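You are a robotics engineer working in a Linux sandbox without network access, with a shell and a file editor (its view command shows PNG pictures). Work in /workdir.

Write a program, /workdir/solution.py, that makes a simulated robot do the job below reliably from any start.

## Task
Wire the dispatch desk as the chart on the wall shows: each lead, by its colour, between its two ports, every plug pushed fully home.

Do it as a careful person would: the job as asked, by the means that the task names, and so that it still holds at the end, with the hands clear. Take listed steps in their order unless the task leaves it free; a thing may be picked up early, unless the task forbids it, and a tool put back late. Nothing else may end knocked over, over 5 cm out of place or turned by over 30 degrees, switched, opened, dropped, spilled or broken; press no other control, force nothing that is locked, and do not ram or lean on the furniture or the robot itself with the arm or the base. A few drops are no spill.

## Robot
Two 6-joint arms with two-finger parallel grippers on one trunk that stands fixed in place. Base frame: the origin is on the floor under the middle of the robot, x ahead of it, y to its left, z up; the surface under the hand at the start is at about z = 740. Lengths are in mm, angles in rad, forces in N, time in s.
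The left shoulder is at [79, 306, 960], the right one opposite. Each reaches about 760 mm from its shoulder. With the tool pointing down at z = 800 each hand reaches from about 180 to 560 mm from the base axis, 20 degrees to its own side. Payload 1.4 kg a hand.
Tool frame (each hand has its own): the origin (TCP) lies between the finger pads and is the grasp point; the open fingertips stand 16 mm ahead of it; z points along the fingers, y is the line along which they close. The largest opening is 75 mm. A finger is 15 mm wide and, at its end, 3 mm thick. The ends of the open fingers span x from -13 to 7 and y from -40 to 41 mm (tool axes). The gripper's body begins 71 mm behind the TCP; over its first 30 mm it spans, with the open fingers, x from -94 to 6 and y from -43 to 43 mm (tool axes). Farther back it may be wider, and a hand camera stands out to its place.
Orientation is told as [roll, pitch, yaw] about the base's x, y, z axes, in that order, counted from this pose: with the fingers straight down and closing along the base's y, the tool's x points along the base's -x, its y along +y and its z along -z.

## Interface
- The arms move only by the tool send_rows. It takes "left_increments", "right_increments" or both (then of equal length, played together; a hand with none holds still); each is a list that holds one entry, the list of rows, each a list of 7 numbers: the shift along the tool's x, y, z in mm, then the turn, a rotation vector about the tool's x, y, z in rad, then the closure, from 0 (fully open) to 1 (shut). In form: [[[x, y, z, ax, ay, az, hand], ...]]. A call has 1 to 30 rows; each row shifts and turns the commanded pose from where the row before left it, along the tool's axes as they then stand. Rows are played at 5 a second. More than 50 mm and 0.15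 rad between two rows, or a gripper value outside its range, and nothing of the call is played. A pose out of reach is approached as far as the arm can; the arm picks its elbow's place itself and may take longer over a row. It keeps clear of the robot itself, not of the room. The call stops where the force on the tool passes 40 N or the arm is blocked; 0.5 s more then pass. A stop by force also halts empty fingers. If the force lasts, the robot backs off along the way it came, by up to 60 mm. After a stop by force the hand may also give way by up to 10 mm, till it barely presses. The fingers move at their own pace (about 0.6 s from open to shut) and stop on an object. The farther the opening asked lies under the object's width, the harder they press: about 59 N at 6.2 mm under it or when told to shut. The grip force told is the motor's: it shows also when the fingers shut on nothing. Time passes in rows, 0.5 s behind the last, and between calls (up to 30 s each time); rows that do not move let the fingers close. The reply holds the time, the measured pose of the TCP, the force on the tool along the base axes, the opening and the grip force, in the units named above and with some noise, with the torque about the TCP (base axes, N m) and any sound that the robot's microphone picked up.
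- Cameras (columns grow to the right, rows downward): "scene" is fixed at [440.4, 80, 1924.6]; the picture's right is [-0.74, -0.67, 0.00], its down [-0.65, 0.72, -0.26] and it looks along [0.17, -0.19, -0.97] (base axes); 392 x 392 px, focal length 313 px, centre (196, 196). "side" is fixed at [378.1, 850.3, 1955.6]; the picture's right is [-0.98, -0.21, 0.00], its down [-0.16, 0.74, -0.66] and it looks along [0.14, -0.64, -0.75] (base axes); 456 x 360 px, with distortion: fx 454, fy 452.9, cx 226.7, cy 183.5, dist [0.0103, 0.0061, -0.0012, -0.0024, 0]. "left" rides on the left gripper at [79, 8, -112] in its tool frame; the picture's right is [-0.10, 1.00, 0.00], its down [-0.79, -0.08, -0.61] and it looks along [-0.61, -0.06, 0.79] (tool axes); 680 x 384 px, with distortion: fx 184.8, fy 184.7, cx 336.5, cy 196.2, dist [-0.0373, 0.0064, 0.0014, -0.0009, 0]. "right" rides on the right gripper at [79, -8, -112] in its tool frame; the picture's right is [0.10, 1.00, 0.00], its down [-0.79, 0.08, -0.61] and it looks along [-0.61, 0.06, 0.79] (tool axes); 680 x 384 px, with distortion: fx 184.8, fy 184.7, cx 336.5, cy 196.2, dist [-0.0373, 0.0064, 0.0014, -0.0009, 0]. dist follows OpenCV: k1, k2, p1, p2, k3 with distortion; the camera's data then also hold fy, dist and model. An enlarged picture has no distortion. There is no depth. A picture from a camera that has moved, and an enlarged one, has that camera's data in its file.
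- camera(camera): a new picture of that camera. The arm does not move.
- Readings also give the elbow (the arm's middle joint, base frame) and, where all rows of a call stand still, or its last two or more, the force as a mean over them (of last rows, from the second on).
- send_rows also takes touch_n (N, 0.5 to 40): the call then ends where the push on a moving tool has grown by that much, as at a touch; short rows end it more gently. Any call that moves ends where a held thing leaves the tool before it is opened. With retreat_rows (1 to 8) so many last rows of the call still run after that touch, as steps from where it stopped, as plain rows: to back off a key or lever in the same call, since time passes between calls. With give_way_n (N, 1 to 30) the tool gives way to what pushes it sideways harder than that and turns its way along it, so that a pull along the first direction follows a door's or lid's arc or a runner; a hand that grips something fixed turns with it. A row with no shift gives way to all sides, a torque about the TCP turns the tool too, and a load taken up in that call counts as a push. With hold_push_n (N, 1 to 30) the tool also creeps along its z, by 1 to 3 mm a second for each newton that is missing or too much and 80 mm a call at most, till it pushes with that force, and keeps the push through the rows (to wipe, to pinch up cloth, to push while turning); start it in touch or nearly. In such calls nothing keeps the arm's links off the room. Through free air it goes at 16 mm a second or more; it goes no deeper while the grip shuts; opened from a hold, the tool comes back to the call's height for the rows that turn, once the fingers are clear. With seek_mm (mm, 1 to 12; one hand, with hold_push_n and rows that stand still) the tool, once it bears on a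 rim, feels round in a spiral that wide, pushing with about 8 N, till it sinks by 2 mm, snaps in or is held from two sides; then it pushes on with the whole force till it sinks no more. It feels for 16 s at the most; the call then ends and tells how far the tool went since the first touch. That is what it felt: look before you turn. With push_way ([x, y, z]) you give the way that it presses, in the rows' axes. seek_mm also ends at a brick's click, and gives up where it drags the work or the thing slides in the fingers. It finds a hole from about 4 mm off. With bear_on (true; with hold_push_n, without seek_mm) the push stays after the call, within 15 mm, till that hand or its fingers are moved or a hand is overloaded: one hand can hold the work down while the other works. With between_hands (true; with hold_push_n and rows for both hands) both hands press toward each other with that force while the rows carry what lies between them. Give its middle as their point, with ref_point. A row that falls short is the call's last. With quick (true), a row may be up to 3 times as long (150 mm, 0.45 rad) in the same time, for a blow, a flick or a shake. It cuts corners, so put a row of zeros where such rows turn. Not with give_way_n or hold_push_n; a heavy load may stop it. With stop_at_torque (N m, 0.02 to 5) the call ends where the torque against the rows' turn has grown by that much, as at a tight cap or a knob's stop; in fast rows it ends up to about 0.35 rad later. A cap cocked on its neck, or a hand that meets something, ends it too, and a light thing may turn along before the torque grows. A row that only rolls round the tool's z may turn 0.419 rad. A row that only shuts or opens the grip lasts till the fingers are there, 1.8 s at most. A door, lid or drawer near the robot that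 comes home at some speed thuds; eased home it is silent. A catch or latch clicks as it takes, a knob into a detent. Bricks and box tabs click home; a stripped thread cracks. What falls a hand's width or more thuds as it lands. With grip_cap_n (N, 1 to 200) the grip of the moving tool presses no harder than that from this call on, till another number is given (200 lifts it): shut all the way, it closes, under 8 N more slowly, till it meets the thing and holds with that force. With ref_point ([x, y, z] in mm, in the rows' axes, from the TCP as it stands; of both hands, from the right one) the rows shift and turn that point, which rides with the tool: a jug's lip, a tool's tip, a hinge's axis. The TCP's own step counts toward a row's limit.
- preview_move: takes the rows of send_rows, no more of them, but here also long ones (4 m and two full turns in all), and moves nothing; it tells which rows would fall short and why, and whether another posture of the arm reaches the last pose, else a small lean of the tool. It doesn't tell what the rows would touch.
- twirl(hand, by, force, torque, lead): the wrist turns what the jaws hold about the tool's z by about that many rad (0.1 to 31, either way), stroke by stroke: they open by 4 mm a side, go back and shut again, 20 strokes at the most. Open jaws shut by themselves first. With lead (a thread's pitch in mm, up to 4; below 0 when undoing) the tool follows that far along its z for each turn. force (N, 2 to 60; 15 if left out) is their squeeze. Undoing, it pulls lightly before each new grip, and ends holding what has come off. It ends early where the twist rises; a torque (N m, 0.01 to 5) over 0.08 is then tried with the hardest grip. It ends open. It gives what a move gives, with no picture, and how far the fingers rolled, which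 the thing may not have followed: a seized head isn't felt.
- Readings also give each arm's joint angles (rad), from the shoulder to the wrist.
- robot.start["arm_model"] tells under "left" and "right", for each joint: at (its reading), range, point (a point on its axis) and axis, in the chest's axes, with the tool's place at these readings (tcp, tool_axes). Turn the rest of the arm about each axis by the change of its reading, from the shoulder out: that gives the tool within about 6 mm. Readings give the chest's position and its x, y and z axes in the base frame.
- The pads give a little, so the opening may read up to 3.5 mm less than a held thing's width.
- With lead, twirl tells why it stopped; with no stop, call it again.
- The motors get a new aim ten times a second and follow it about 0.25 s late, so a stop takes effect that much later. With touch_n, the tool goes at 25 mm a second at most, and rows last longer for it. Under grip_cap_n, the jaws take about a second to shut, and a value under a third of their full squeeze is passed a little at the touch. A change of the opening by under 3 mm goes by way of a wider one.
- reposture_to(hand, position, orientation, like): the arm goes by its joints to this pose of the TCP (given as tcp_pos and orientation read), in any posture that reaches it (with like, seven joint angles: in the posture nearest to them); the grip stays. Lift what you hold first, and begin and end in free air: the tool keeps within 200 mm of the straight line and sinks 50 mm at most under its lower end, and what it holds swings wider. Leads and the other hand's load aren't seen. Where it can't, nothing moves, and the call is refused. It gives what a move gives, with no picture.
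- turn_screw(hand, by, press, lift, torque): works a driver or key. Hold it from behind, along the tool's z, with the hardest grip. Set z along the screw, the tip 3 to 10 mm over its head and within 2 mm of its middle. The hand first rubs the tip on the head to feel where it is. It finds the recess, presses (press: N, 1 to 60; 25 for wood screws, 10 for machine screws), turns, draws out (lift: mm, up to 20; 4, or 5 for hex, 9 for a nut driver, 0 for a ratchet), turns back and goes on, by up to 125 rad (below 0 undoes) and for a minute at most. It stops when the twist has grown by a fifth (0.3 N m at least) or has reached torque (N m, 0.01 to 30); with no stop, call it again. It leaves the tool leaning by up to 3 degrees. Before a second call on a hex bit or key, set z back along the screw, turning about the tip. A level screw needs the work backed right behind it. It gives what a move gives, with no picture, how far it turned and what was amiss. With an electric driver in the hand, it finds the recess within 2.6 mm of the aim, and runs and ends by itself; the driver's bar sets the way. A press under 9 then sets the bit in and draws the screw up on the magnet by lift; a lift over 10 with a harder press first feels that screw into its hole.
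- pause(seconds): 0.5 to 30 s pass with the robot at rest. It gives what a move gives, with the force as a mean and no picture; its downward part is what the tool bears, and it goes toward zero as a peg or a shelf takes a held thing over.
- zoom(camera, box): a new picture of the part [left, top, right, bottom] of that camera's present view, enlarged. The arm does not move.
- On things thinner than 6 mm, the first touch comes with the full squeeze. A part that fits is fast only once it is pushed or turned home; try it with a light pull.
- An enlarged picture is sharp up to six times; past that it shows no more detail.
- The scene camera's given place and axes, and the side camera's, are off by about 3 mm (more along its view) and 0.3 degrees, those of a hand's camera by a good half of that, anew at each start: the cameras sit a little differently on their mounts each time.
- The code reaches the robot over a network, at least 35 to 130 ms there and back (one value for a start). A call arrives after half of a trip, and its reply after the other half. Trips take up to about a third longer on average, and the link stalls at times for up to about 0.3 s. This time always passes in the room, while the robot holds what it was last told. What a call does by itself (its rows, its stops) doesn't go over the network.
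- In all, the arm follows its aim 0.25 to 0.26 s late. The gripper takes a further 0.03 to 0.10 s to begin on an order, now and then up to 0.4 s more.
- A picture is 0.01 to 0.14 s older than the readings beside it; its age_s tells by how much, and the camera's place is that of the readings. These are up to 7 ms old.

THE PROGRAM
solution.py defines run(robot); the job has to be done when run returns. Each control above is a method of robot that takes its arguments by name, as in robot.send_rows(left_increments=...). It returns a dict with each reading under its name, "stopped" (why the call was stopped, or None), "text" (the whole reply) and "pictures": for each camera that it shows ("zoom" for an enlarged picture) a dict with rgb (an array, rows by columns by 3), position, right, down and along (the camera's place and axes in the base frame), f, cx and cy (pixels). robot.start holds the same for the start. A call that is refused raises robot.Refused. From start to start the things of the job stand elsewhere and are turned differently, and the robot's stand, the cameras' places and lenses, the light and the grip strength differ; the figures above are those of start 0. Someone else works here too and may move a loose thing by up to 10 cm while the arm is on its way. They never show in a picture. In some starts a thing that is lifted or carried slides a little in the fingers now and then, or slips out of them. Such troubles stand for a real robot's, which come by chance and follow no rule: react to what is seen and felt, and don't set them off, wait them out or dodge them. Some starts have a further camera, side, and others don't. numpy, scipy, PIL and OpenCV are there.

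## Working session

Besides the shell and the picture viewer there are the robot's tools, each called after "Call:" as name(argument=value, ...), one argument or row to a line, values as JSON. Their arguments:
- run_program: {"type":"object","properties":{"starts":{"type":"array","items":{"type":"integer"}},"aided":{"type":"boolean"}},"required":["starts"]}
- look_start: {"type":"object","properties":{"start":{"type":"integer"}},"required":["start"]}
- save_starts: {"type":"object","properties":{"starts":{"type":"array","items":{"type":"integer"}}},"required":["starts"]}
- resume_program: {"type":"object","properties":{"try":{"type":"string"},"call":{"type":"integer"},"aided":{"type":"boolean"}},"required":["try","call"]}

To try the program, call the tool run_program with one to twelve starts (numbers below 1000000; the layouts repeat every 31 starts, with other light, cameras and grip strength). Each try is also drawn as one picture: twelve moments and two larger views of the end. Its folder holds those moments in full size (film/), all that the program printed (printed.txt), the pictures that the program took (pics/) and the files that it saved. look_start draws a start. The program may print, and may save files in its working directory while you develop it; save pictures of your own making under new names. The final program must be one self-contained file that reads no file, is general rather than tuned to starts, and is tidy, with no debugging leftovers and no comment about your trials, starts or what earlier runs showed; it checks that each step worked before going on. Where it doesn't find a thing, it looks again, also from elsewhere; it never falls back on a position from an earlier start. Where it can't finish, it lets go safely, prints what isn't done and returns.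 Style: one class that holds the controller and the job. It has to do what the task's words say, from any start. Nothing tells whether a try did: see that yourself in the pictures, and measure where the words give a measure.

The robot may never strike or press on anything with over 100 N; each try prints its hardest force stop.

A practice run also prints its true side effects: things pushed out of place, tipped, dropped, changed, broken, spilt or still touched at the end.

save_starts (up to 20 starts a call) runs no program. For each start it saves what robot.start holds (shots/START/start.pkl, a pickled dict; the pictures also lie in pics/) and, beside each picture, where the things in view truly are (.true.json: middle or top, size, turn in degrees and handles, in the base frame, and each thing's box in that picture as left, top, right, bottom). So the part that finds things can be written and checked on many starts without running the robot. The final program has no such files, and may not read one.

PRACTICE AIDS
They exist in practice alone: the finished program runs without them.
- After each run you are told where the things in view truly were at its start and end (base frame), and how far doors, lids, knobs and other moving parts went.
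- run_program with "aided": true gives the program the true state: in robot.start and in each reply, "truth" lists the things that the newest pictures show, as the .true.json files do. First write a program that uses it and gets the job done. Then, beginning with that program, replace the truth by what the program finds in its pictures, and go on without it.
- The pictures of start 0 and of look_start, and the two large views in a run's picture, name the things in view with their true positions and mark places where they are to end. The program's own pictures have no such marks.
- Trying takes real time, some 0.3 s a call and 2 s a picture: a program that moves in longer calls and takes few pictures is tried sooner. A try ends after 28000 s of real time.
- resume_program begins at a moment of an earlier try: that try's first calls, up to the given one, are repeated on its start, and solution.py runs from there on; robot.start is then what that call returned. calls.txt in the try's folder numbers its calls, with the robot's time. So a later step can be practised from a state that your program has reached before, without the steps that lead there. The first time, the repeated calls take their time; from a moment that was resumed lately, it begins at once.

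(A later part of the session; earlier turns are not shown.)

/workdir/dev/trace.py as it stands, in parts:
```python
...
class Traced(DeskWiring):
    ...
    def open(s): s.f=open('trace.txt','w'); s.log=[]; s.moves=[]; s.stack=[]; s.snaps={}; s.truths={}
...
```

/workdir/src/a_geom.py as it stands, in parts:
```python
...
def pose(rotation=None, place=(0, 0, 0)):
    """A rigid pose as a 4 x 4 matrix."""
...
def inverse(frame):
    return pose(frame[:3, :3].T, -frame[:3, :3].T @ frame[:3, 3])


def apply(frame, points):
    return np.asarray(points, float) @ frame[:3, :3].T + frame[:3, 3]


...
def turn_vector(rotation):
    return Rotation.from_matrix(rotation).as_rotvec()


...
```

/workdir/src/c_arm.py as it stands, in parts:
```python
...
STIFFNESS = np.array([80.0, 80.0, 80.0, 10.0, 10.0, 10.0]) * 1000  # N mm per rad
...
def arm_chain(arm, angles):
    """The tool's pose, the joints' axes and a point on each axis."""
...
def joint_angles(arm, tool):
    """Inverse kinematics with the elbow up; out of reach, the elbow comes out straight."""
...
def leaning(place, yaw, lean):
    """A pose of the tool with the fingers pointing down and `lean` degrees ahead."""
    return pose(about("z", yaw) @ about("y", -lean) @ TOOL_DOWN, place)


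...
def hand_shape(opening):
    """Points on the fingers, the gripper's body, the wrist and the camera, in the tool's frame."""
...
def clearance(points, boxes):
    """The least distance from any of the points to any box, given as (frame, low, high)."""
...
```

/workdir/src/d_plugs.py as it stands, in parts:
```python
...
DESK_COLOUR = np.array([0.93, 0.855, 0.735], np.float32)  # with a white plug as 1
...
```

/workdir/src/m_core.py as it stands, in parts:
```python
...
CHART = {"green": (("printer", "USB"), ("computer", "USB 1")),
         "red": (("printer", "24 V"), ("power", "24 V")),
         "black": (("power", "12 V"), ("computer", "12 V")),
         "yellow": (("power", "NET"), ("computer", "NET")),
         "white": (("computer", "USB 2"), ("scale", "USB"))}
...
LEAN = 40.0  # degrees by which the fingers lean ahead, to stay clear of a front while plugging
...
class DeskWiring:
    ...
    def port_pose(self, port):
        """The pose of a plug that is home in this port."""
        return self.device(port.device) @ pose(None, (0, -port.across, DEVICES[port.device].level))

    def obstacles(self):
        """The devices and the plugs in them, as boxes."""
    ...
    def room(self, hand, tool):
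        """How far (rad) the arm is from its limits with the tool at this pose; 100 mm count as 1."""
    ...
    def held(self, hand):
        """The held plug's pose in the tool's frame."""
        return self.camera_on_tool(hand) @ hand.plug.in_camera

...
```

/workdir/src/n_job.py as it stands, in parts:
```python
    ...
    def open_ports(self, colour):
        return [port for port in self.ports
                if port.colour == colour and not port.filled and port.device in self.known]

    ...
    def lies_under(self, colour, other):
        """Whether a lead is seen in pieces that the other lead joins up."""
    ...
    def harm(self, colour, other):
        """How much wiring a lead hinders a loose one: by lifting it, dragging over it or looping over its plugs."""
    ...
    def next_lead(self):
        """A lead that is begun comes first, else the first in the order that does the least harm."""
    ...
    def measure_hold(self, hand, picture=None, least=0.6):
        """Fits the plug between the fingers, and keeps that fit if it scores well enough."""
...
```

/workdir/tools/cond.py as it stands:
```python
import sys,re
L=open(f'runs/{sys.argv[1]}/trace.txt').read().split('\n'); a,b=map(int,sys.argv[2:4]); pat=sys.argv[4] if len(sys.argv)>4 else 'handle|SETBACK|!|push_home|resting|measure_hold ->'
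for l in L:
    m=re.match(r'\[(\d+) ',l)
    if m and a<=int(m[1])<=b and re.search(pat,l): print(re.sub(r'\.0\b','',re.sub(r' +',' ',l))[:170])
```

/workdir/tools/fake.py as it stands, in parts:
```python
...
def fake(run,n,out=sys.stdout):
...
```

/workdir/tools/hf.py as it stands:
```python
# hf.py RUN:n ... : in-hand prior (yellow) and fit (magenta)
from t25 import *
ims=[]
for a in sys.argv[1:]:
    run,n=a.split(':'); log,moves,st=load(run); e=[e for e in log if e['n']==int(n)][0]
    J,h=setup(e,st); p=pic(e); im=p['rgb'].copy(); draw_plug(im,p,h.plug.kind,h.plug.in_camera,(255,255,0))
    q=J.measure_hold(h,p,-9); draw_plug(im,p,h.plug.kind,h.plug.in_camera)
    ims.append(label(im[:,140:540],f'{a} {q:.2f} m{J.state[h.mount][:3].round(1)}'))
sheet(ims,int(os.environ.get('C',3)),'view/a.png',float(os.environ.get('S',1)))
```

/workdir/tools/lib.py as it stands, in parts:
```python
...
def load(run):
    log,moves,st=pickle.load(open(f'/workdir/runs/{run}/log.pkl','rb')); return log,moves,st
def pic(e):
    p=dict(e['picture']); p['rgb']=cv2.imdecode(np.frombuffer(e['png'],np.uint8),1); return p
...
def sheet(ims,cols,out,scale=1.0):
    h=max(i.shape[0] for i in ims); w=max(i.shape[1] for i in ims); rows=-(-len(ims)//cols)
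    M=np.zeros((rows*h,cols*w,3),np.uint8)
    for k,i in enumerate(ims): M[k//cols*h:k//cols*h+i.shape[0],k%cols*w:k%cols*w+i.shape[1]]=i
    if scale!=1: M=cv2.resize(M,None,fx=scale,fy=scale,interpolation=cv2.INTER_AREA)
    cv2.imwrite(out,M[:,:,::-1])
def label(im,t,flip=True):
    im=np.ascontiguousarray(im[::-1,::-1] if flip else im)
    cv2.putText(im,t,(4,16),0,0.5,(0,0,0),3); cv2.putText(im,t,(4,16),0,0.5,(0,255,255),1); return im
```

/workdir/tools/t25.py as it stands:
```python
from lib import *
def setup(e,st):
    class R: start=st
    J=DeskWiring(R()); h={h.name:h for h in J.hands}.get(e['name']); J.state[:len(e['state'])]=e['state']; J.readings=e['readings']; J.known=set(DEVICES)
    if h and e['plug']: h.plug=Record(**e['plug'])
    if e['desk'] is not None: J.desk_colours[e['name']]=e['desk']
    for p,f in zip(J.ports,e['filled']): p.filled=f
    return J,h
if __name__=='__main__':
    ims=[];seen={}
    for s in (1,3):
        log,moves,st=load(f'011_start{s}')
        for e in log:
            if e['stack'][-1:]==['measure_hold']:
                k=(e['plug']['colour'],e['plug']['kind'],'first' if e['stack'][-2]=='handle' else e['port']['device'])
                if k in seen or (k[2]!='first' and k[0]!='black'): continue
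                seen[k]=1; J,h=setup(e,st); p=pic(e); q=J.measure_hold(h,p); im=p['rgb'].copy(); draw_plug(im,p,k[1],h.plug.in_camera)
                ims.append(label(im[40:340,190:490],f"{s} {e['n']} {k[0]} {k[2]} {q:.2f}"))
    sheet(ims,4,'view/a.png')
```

```bash
cd /workdir && cat > tools/t48.py <<'E'
from lib import *
out,arm=pickle.load(open(f'runs/{sys.argv[1]}/exp.pkl','rb'))
f=lambda v:' '.join(f'{x:5.1f}' for x in v); g=lambda v:' '.join(f'{x:3.0f}' for x in v)
A0=out[0][1]; q0=joint_angles(arm,A0)
for tag,A,T,qr,F,M,t in out:
    q=joint_angles(arm,T); qa=joint_angles(arm,A); _,ax,pt=arm_chain(arm,q); Jac=np.vstack([np.cross(ax,T[:3,3]-pt).T,ax.T])
    tau=-Jac.T@np.r_[F,np.array(M)*1000]/STIFFNESS
    print(tag.ljust(6),f((A-A0)[[0,2],3]),'| err',f((T-A)[:3,3]),'| qa',g((qa-q0)[:4]*1000),'| q',g((q-q0)[:4]*1000),'| tens',g(tau[:4]*1000),'| aim-err',g((q+tau-qa)[:4]*1000))
E
python tools/t48.py 017_start5
```

```text
still    0.0   0.0 | err  -0.5   2.0   2.6 | qa   0   0   0   0 | q   3 -12  10   0 | tens  -8  -1  -7 -55 | aim-err  -6 -13   2 -54
still    0.0   0.0 | err  -0.5   1.9   2.6 | qa   0   0   0   0 | q   2 -11   9   1 | tens  -2  -3  -8 -54 | aim-err  -0 -14   1 -54
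still    0.0   0.0 | err  -0.5   1.9   2.6 | qa   0   0   0   0 | q   2 -11   9   1 | tens  -1   1  -4 -39 | aim-err   1 -10   5 -38
still    0.0   0.0 | err  -0.5   1.9   2.6 | qa   0   0   0   0 | q   2 -11   9   1 | tens   0  -1  -5 -34 | aim-err   3 -13   4 -34
still    0.0   0.0 | err  -0.6   1.8   2.6 | qa   0   0   0   0 | q   2 -11   9   1 | tens  -2  -7 -11 -65 | aim-err  -0 -18  -2 -64
x.5      0.5   0.0 | err  -0.5   2.3   2.8 | qa   1   1  -2   0 | q   4 -12   9   1 | tens  -3   3   4  23 | aim-err   0 -10  15  23
x.5      1.0   0.1 | err  -0.8   1.5   1.9 | qa   2   2  -4   1 | q   3  -8   6   0 | tens  -6  -7  -8 -36 | aim-err  -5 -17   2 -37
x.5      1.5   0.1 | err   0.3  -0.5   2.1 | qa   3   4  -7   2 | q   4  -0  -7  -0 | tens  -7  -3  -7 -48 | aim-err  -6  -7  -8 -50
x.5      2.0   0.2 | err  -0.2  -0.5   2.2 | qa   3   5  -9   2 | q   3   1  -9   2 | tens  -5   3  -4 -43 | aim-err  -5  -2  -4 -43
x.5      2.5   0.2 | err  -0.4  -0.2   1.6 | qa   4   6 -11   3 | q   4   0  -6  -1 | tens  -5   0  -4 -34 | aim-err  -5  -6   1 -37
x.5      3.0   0.3 | err  -0.2   0.5   2.1 | qa   5   7 -13   3 | q   6  -1  -6  -1 | tens  -1   5   4   6 | aim-err  -0  -3  11   2
x.5      3.5   0.3 | err  -0.9  -0.5   1.3 | qa   6   9 -16   4 | q   5   3 -10   0 | tens  -5  -4  -9 -63 | aim-err  -6 -10  -4 -66
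x.5      4.0   0.4 | err  -1.1  -0.3   1.3 | qa   7  10 -18   4 | q   6   2  -9  -1 | tens  -9  -3  -5 -28 | aim-err -10 -10   4 -33
x.5      4.5   0.4 | err  -1.0  -0.6   0.7 | qa   8  11 -20   5 | q   6   5 -12  -2 | tens  -4  -6  -9 -47 | aim-err  -6 -12  -0 -54
x.5      5.0   0.5 | err  -1.5  -0.6   0.7 | qa   9  12 -22   5 | q   6   5 -12  -2 | tens  -2  -4  -8 -52 | aim-err  -5 -12   2 -59
x.5      5.5   0.5 | err  -0.3  -0.6   2.0 | qa   9  14 -25   6 | q   8   5 -15  -4 | tens  -0   0   8  65 | aim-err  -1  -8  17  55
x.5      6.0   0.5 | err  -1.1  -1.4   1.4 | qa  10  15 -27   6 | q   7   8 -18  -3 | tens  -1   4  -2 -31 | aim-err  -4  -3   7 -40
x.5      6.5   0.6 | err  -1.6  -1.4   1.5 | qa  11  16 -29   7 | q   7   8 -18  -3 | tens  -3  -2  -7 -49 | aim-err  -7 -11   4 -59
x.5      7.0   0.6 | err  -1.6  -0.8   1.7 | qa  12  18 -32   7 | q   8   8 -19  -2 | tens   9  -4   1  23 | aim-err   5 -14  13  13
x.5      7.5   0.7 | err  -2.4  -1.0   1.3 | qa  13  19 -34   8 | q   8   8 -18  -3 | tens   2  -0  -3 -23 | aim-err  -3 -12  13 -34
x.5      8.0   0.7 | err  -1.5  -1.0   1.9 | qa  14  20 -36   9 | q  10  11 -25  -1 | tens  -4  -3  -5 -32 | aim-err  -7 -12   6 -41
x.5      8.5   0.8 | err  -2.1  -1.0   2.0 | qa  14  21 -39   9 | q  10  10 -25  -0 | tens   6   1  -2 -17 | aim-err   2 -10  12 -26
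x.5      9.0   0.8 | err  -2.5  -1.0   1.9 | qa  15  23 -41  10 | q  10  11 -25  -0 | tens  -5   1  -3 -26 | aim-err -11 -11  13 -36
x.5      9.5   0.9 | err  -1.9  -0.9   1.8 | qa  16  24 -43  10 | q  12  13 -29  -0 | tens  17   6  12  78 | aim-err  13  -5  27  68
x.5     10.0   0.9 | err  -2.5  -1.0   1.4 | qa  17  25 -46  11 | q  12  13 -28  -1 | tens   2  -4  -6 -34 | aim-err  -4 -16  12 -46
x.5     10.5   1.0 | err  -1.3  -0.2   0.8 | qa  18  27 -48  12 | q  15  17 -33   0 | tens  -2  -7 -13 -74 | aim-err  -5 -17   3 -85
x.5     11.0   1.0 | err  -1.9  -0.3   0.9 | qa  19  28 -51  12 | q  14  17 -34   1 | tens  -1  -2  -5 -34 | aim-err  -5 -12  13 -45
x.5     11.5   1.0 | err  -1.0  -1.1   0.6 | qa  20  29 -53  13 | q  16  23 -40   0 | tens  -6 -11 -23 -146 | aim-err -10 -18 -10 -159
x.5     12.0   1.1 | err  -1.0  -1.0   1.7 | qa  20  31 -55  14 | q  17  22 -44   3 | tens  -4  -1  -4 -31 | aim-err  -7  -9   7 -42
still5  12.0   1.1 | err  -0.9  -1.0   1.7 | qa  20  31 -55  14 | q  17  23 -45   3 | tens  -3  -5  -7 -39 | aim-err  -6 -13   4 -50
still5  12.0   1.1 | err  -0.9  -1.0   1.7 | qa  20  31 -55  14 | q  17  23 -45   3 | tens  -5  -9 -10 -44 | aim-err  -8 -17   1 -55
still5  12.0   1.1 | err  -0.8  -1.0   1.7 | qa  20  31 -55  14 | q  17  23 -45   3 | tens   6   1  -4 -35 | aim-err   2  -7   7 -45
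x-2     10.0   1.0 | err   0.5  -1.1   1.6 | qa  17  25 -46  12 | q  16  20 -40   0 | tens   7   0  -3 -28 | aim-err   6  -5   3 -39
x-2      8.0   1.0 | err   0.7   0.2  -1.8 | qa  14  20 -37  10 | q  15  20 -29  -1 | tens  -4   4   6  32 | aim-err  -3   4  14  21
x-2      6.0   1.0 | err   0.9  -0.1  -2.7 | qa  10  15 -29   8 | q  12  18 -24  -1 | tens   1   3   6  35 | aim-err   2   7  11  25
x-2      4.0   0.9 | err   1.0   1.1  -5.0 | qa   7  10 -20   6 | q  10  17 -15  -0 | tens  -0   5   9  57 | aim-err   3  12  14  51
x-2      2.0   0.9 | err   2.7   0.8  -4.8 | qa   4   5 -11   5 | q  10  17 -16   1 | tens   3   2   6  40 | aim-err   9  14   1  36
x-2      0.0   0.8 | err   1.9   0.6  -5.6 | qa   0  -0  -3   3 | q   5  12  -6  -0 | tens   2   7  11  60 | aim-err   6  19   8  56
x-2     -1.9   0.8 | err   2.1  -0.1  -4.3 | qa  -3  -5   5   2 | q   2   9  -5   3 | tens   5   7  14  87 | aim-err  10  21   4  88
x-2     -3.9   0.8 | err   1.3  -0.1  -4.8 | qa  -7 -10  13   0 | q  -3   2   9  -2 | tens   2  -1   5  47 | aim-err   5  11   1  45
x3      -1.0   0.8 | err  -0.9   0.1  -5.0 | qa  -2  -3   1   2 | q  -2   3   8  -3 | tens  -3  -5  -2   6 | aim-err  -4   1   5   1
x3       2.0   0.7 | err  -1.6  -0.3  -2.3 | qa   4   5 -11   4 | q   2   3  -0  -3 | tens   3  -3  -3 -11 | aim-err   1  -5   8 -18
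x3       5.0   0.7 | err  -2.7  -0.3  -0.8 | qa   9  12 -23   6 | q   4   3  -3  -5 | tens  -2   1  -2 -21 | aim-err  -6  -9  18 -33
x3       8.0   0.7 | err  -1.0  -0.8   1.0 | qa  14  20 -36   9 | q  11  11 -21  -6 | tens   1  -2  -5 -39 | aim-err  -2 -12  10 -53
x3      10.9   0.7 | err  -1.6  -0.0   1.2 | qa  19  28 -50  11 | q  15  15 -29  -3 | tens  -1  -5  -7 -38 | aim-err  -5 -17  13 -52
x3      13.9   0.7 | err  -2.1  -0.0   1.5 | qa  24  36 -63  14 | q  19  20 -38  -2 | tens   7   2  -3 -34 | aim-err   2 -14  22 -50
x3      16.9   0.7 | err  -1.4  -1.6   1.6 | qa  29  44 -77  17 | q  23  35 -62   2 | tens   7  -3  -7 -50 | aim-err   2 -13   7 -64
x3      19.9   0.7 | err  -1.8  -1.0   1.1 | qa  33  53 -91  20 | q  29  41 -71   4 | tens   1  -2  -6 -41 | aim-err  -3 -14  15 -58
z.7     19.9   1.4 | err  -1.2  -1.5   2.6 | qa  34  53 -94  23 | q  29  42 -81  10 | tens  -2   1  -2 -21 | aim-err  -6 -10  12 -34
z.7     19.9   2.1 | err  -1.2  -1.1   2.5 | qa  34  53 -97  26 | q  29  42 -83  13 | tens   5   2   1   5 | aim-err   0 -10  16  -8
z.7     20.0   2.8 | err  -1.1  -1.0   1.6 | qa  34  53 -100  29 | q  30  42 -83  13 | tens   2  -2  -3 -21 | aim-err  -1 -13  14 -36
z.7     20.0   3.5 | err  -0.9  -1.4   2.6 | qa  34  53 -103  31 | q  30  44 -93  21 | tens   1   1  -6 -50 | aim-err  -3  -8   4 -60
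z.7     20.0   4.2 | err  -0.4  -2.0   1.9 | qa  34  53 -106  34 | q  30  47 -98  22 | tens  -2  -3   1  28 | aim-err  -6  -9   9  16
z.7     20.1   4.9 | err  -0.5  -1.8   1.0 | qa  34  53 -109  37 | q  30  47 -97  22 | tens   4   0  -0  -1 | aim-err  -0  -6  12 -16
z.7     20.1   5.6 | err  -0.4  -1.0   1.1 | qa  34  53 -112  40 | q  32  46 -100  27 | tens   1 -11 -11 -50 | aim-err  -2 -18   1 -63
z.7     20.1   6.3 | err  -0.8  -0.7   0.5 | qa  34  53 -115  43 | q  32  46 -101  30 | tens  -2  -2  -8 -57 | aim-err  -4 -10   6 -69
z.7     20.2   7.0 | err  -0.7  -0.8  -0.3 | qa  34  53 -118  45 | q  32  46 -101  30 | tens   2  -2  -5 -38 | aim-err  -0 -10  11 -53
z.7     20.2   7.7 | err  -0.2  -1.3   1.3 | qa  35  54 -121  48 | q  32  48 -113  37 | tens   1  -7 -12 -76 | aim-err  -2 -13  -5 -87
z.7     20.3   8.4 | err  -0.3  -2.0   1.2 | qa  35  54 -124  51 | q  31  51 -121  43 | tens   2  -4  -8 -53 | aim-err  -2  -6  -5 -61
z.7     20.3   9.1 | err  -0.1  -1.8   0.6 | qa  35  54 -127  54 | q  32  51 -120  42 | tens  -1  -2  -4 -27 | aim-err  -5  -5   2 -39
z.7     20.3   9.9 | err  -0.6  -1.7  -0.1 | qa  35  54 -130  57 | q  31  48 -115  39 | tens   2  -7  -4 -11 | aim-err  -2 -13  10 -28
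z.7     20.4  10.6 | err  -0.8  -1.4  -0.9 | qa  35  54 -133  60 | q  31  50 -120  46 | tens   1  -4  -4 -14 | aim-err  -3  -8   9 -28
z-.7    20.3   9.9 | err  -0.5  -1.0  -0.4 | qa  35  54 -130  57 | q  32  50 -118  44 | tens   4   7   5  15 | aim-err   1   2  17   2
z-.7    20.3   9.1 | err  -0.2  -0.5  -0.3 | qa  35  54 -127  54 | q  33  49 -114  42 | tens  -4   3   2  -3 | aim-err  -5  -2  14 -15
z-.7    20.3   8.4 | err  -0.7  -0.9   0.8 | qa  35  54 -124  51 | q  32  48 -115  42 | tens   4   7   1 -18 | aim-err   1   2  10 -27
z-.7    20.2   7.7 | err  -0.6  -1.3   1.9 | qa  35  54 -121  48 | q  32  50 -120  45 | tens   8   6  16 118 | aim-err   5   2  17 114
z-.7    20.2   7.0 | err  -0.3  -0.5   0.4 | qa  34  53 -118  45 | q  32  49 -109  37 | tens   6   3   7  48 | aim-err   4  -1  16  40
z-.7    20.1   6.3 | err  -0.4  -0.5   0.6 | qa  34  53 -115  43 | q  32  52 -113  41 | tens  -3  -1  -5 -33 | aim-err  -5  -3  -3 -35
z-.7    20.1   5.6 | err  -0.9  -0.8   0.9 | qa  34  53 -112  40 | q  31  52 -112  40 | tens   1   7   7  30 | aim-err  -3   6   7  30
z-.7    20.1   4.9 | err  -0.5  -0.6   1.3 | qa  34  53 -109  37 | q  32  52 -110  38 | tens  -2  -2  -2  -9 | aim-err  -5  -3  -3  -8
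z-.7    20.0   4.2 | err  -0.6  -0.6   2.1 | qa  34  53 -106  34 | q  31  52 -111  39 | tens  -1  -1  -2 -13 | aim-err  -4  -2  -7  -8
z-.7    20.0   3.5 | err   0.0  -0.9   2.3 | qa  34  53 -103  31 | q  32  50 -105  30 | tens   1  -4  -2  -2 | aim-err  -1  -6  -4  -4
z-.7    20.0   2.8 | err  -0.4  -0.9   2.5 | qa  34  53 -100  29 | q  31  50 -102  29 | tens  -6   2   4  25 | aim-err  -8  -1   1  25
z-.7    19.9   2.1 | err  -0.2  -0.8   3.2 | qa  34  53 -97  26 | q  32  50 -103  29 | tens  -6   4   2   1 | aim-err  -8   1  -4   5
z-.7    19.9   1.4 | err  -0.2  -0.7   0.5 | qa  34  53 -94  23 | q  32  52 -92  20 | tens   4  10   9  39 | aim-err   3   9  11  36
z-.7    19.9   0.7 | err  -0.2  -0.6   1.1 | qa  33  53 -91  20 | q  32  52 -92  19 | tens   1   6   4  11 | aim-err  -1   5   4  10
z-.7    19.8  -0.0 | err  -0.5  -1.0   1.8 | qa  33  53 -89  18 | q  31  53 -94  21 | tens   9   5   6  28 | aim-err   7   5   1  31
z-.7    19.8  -0.7 | err  -0.8  -0.5   0.7 | qa  33  53 -86  15 | q  31  51 -84  14 | tens   4   8   8  37 | aim-err   2   6  10  36
z-.7    19.8  -1.4 | err  -0.7  -0.3  -0.6 | qa  33  53 -83  12 | q  31  52 -78   8 | tens  10   7   6  19 | aim-err   8   6  10  15
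z-.7    19.7  -2.1 | err  -1.2   0.0  -1.3 | qa  33  53 -80   9 | q  31  49 -68   1 | tens  -5   6   7  33 | aim-err  -8   2  19  25
z-.7    19.7  -2.8 | err  -1.2   0.1  -0.8 | qa  33  53 -78   7 | q  30  50 -69   2 | tens   9  -1   2  19 | aim-err   6  -4  11  15
z-.7    19.6  -3.5 | err  -1.4   0.4  -1.8 | qa  33  53 -75   4 | q  31  50 -64  -1 | tens   1   3   5  26 | aim-err  -1   0  16  21
```

```bash
cd /workdir; cat tools/t33.py; python tools/t33.py 016_start6:30; cat tools/maps.py
```

```text
from fake import *
for a in sys.argv[1:]:
    run,*ns=a.split(':'); log,moves,st=load(run); sc=[int(n)-2 for n in ns] or [e['n'] for e in log if e['name']=='scene'][::3]
    for n in sc:
        J,e=fake(run,n,open('/dev/null','w')); t=time.time(); nl=J.next_lead(); t=time.time()-t; out=[]
        for c in CHART:
            for port,p in J.assign(c,J.search_from_above(c)):
                out.append(f"{c[0]}{middle_of(p.pose)[1]:.0f}:"+','.join(f"{J.clutter(c,p.kind,p.pose,at):.2f}".lstrip('0') for at in (7,19)).replace('.00','0'))
        print(run[9:],n+2,nl,f'{t:.1f}s',*out)
# top views of all surveys of a run: maps.py RUN [first last]
from fake import *
run=sys.argv[1]; log,moves,st=load(run); a,b=(map(int,sys.argv[2:4]) if len(sys.argv)>2 else (0,99999))
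sc=[e for e in log if e['name']=='scene']; ims=[]
for k in range(0,len(sc)-2,3):
    e=sc[k]
    if not a<=e['n']<=b: continue
    J,_=setup(e,st); c=J.device('computer')[:2,3]; pts=desk_points(c-(300,330),c+(40,470)); top=np.zeros(pts.shape,np.float32)
    for j in (0,2,1):
        p=pic(sc[k+j]); v=J.view('scene',p,camera_pose(p),'black'); t=seen_at(v,v.balanced,pts); top[t.any(2)]=t[t.any(2)]
    ims.append(label(cv2.resize(np.uint8(np.clip(top*200,0,255)),None,fx=.5,fy=.5,interpolation=cv2.INTER_AREA),str(e['n']+2)))
sheet(ims,4,'view/a.png')Traceback (most recent call last):
  File "/workdir/tools/t33.py", line 5, in <module>
    J,e=fake(run,n,open('/dev/null','w')); t=time.time(); nl=J.next_lead(); t=time.time()-t; out=[]
        ~~~~^^^^^^^^^^^^^^^^^^^^^^^^^^^^^
  File "/workdir/tools/fake.py", line 13, in fake
    J.survey(); return J,e
    ~~~~~~~~^^
  File "<string>", line 46, in f
  File "<string>", line 1224, in survey
  File "<string>", line 30, in enlarged
  File "<string>", line 955, in enlarged
  File "<string>", line 14, in call
  File "/workdir/tools/fake.py", line 8, in zoom
    def zoom(s,camera,box): return {'text':'','pictures':{'zoom':pic(next(it))}}
                                                                     ~~~~^^^^
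StopIteration
```

```bash
cd /workdir && cat > tools/t49.py <<'E'
from fake import *
ims=[]
for a in sys.argv[1:]:
    run,n=a.split(':'); J,e=fake(run,int(n)-2,open('/dev/null','w'))
    loose=[c for c in CHART if J.open_ports(c)]
    for c in loose: print(c.ljust(7),*[f"{o[0]}:{J.harm(c,o):.1f}{'*' if J.lies_under(c,o) else ' '}" for o in loose if o!=c])
    print(J.next_lead())
    ims.append(label(np.uint8(np.clip(np.exp(J.desk.tints)*DESK_COLOUR*200,0,255)),a))
sheet(ims,1,'view/a.png')
E
python tools/t49.py 016_start6:32
```

```text
green   r:0.1  b:0.3  y:0.9  w:0.0 
red     g:1.2  b:0.4  y:0.0  w:0.0 
black   g:1.5  r:0.1  y:1.0  w:0.0 
yellow  g:0.5  r:0.5  b:1.0  w:0.0 
white   g:0.5  r:0.5  b:0.8  y:1.5 
green
```

View /workdir/view/a.png

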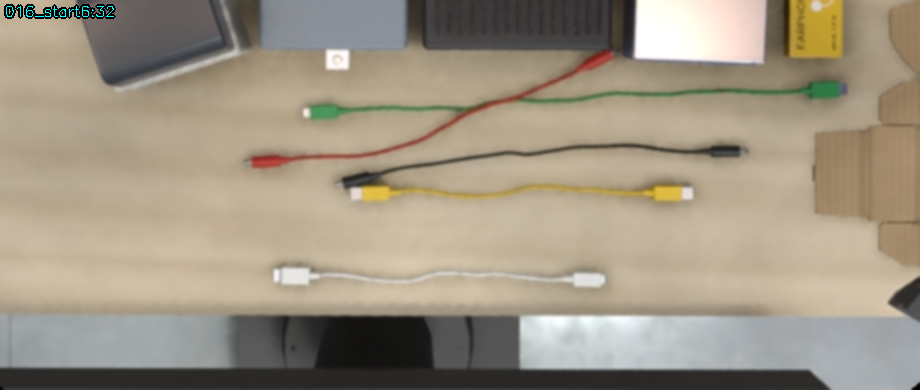

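```bash
cd /workdir && cat > tools/t50.py <<'E'
from t25 import *
np.set_printoptions(precision=2,suppress=True,linewidth=200)
for a in sys.argv[1:]:
    run,lo,hi=a.split(':'); log,moves,st=load(run)
    for e in log:
        if int(lo)<=e['n']<=int(hi) and e['plug']:
            J,h=setup(e,st); port=[p for p in J.ports if (p.colour,p.device)==(e['port']['colour'],e['port']['device'])][0]
            if e['stack'][-1]=='measure_hold' or 'aim' in e['stack']: J.measure_hold(h,pic(e))
            T=inverse(J.held(h)); home=J.port_pose(port)@T; before=J.port_pose(port)@pose(None,(-60,0,25))@T; shape=apply(home,hand_shape(16))
            H=leaning((0,0,0),0,LEAN)@J.held(h)
            print(e['n'],e['stack'][-2:],round(J.room(h,home),3),round(J.room(h,before),3),round(clearance(shape,J.obstacles()),1),round(shape[:,2].min()),H[:3,3],np.degrees(turn_vector(H[:3,:3])),joint_angles(h.arm,home))
print(h.arm.limits.T)
E
python tools/t50.py 016_start7:280:360 016_start7:582:620
```

```text
293 ['handle', 'measure_hold'] 0.725 0.5 7.1 774 [ 25.95  -0.3  -11.25] [ 0.   -0.33  0.  ] [ 0.01  0.39  2.09 -0.03  0.01  0.01]
295 ['bring', 'look_at_port'] 0.725 0.5 7.1 774 [ 25.95  -0.3  -11.25] [ 0.   -0.33  0.  ] [ 0.01  0.39  2.09 -0.03  0.01  0.01]
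300 ['aim', 'look_at_port'] 0.747 0.781 -9.2 777 [25.08 -0.01 -9.46] [ -0.   -14.33  -0.01] [0.01 0.48 1.79 0.42 0.01 0.02]
308 ['aim', 'look_at_port'] 0.702 0.825 -11.5 778 [24.8  -0.02 -8.68] [ -0.   -17.93  -0.01] [0.01 0.52 1.71 0.53 0.01 0.02]
312 ['aim', 'look_at_port'] 0.693 0.817 -12.3 778 [24.74 -0.02 -8.68] [ -0.02 -18.59  -0.02] [0.01 0.53 1.69 0.55 0.01 0.02]
339 ['handle', 'measure_hold'] 0.716 0.491 8.1 774 [ 25.95  -0.3  -11.83] [0.   0.33 0.  ] [ 0.01  0.39  2.1  -0.05  0.02  0.02]
341 ['bring', 'look_at_port'] 0.716 0.491 8.1 774 [ 25.95  -0.3  -11.83] [0.   0.33 0.  ] [ 0.01  0.39  2.1  -0.05  0.02  0.02]
346 ['aim', 'look_at_port'] 0.709 0.484 8.6 774 [ 25.94  -0.3  -11.98] [-0.01  0.65 -0.01] [ 0.01  0.39  2.11 -0.06  0.02  0.02]
596 ['handle', 'measure_hold'] 0.835 0.607 9.3 772 [25.95 -0.   -9.24] [-0.   -0.33 -0.  ] [-0.39  0.47  1.97  0.05 -0.23 -0.29]
598 ['bring', 'look_at_port'] 0.835 0.607 9.3 772 [25.95 -0.   -9.24] [-0.   -0.33 -0.  ] [-0.39  0.47  1.97  0.05 -0.23 -0.29]
[[-3.02 -1.54 -0.21 -1.3  -1.54 -2.06]
 [ 2.58  2.06  2.81  1.78  1.54  2.06]]
```

```bash
cd /workdir && python tools/cond.py 016_start7 280 314 'measure|look_at_port|aim|grip'; python tools/hf.py 016_start7:293 016_start7:295 016_start7:300
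```

```text
[291 443] grip -> 0 12.7 z -1.7 [0.1, -0.7, 1.3] 
[293 444] measure_hold -> 2.14 [ 25.9 -0.3 -11.3 0. -0.3 0. ] 
[295 450] look_at_port -> True [-47.4 -33.2 23.9] [480.5 270.3 -0.7] TRUE [399, 272, 802] yaw 0 tilt 112 dev [560, 275] 0 
[300 456] look_at_port -> True [-7.2 1.4 3.9] [480.8 270.3 -0.8] TRUE [439, 307, 782] yaw 0 tilt 112 dev [560, 275] 0 
[300 456] measure_hold -> 1.87 [ 25.1 -0. -9.4 -0. -14.3 -0. ] 
[308 466] look_at_port -> True [-6. 0.1 1.9] [480.9 270.5 -0.9] TRUE [441, 305, 782] yaw 0 tilt 97 dev [560, 275] 0 
[312 470] look_at_port -> True [-6.1 0.4 4.2] [481.1 270.5 -0.9] TRUE [441, 305, 784] yaw 0 tilt 97 dev [560, 275] 0 
[312 470] aim -> [0. 0. 0.4] [-6.1 0.4 4.2] [-1.7, -0.4, 0.5] TRUE [441, 305, 784] yaw 0 tilt 97 cpu 1.7
```

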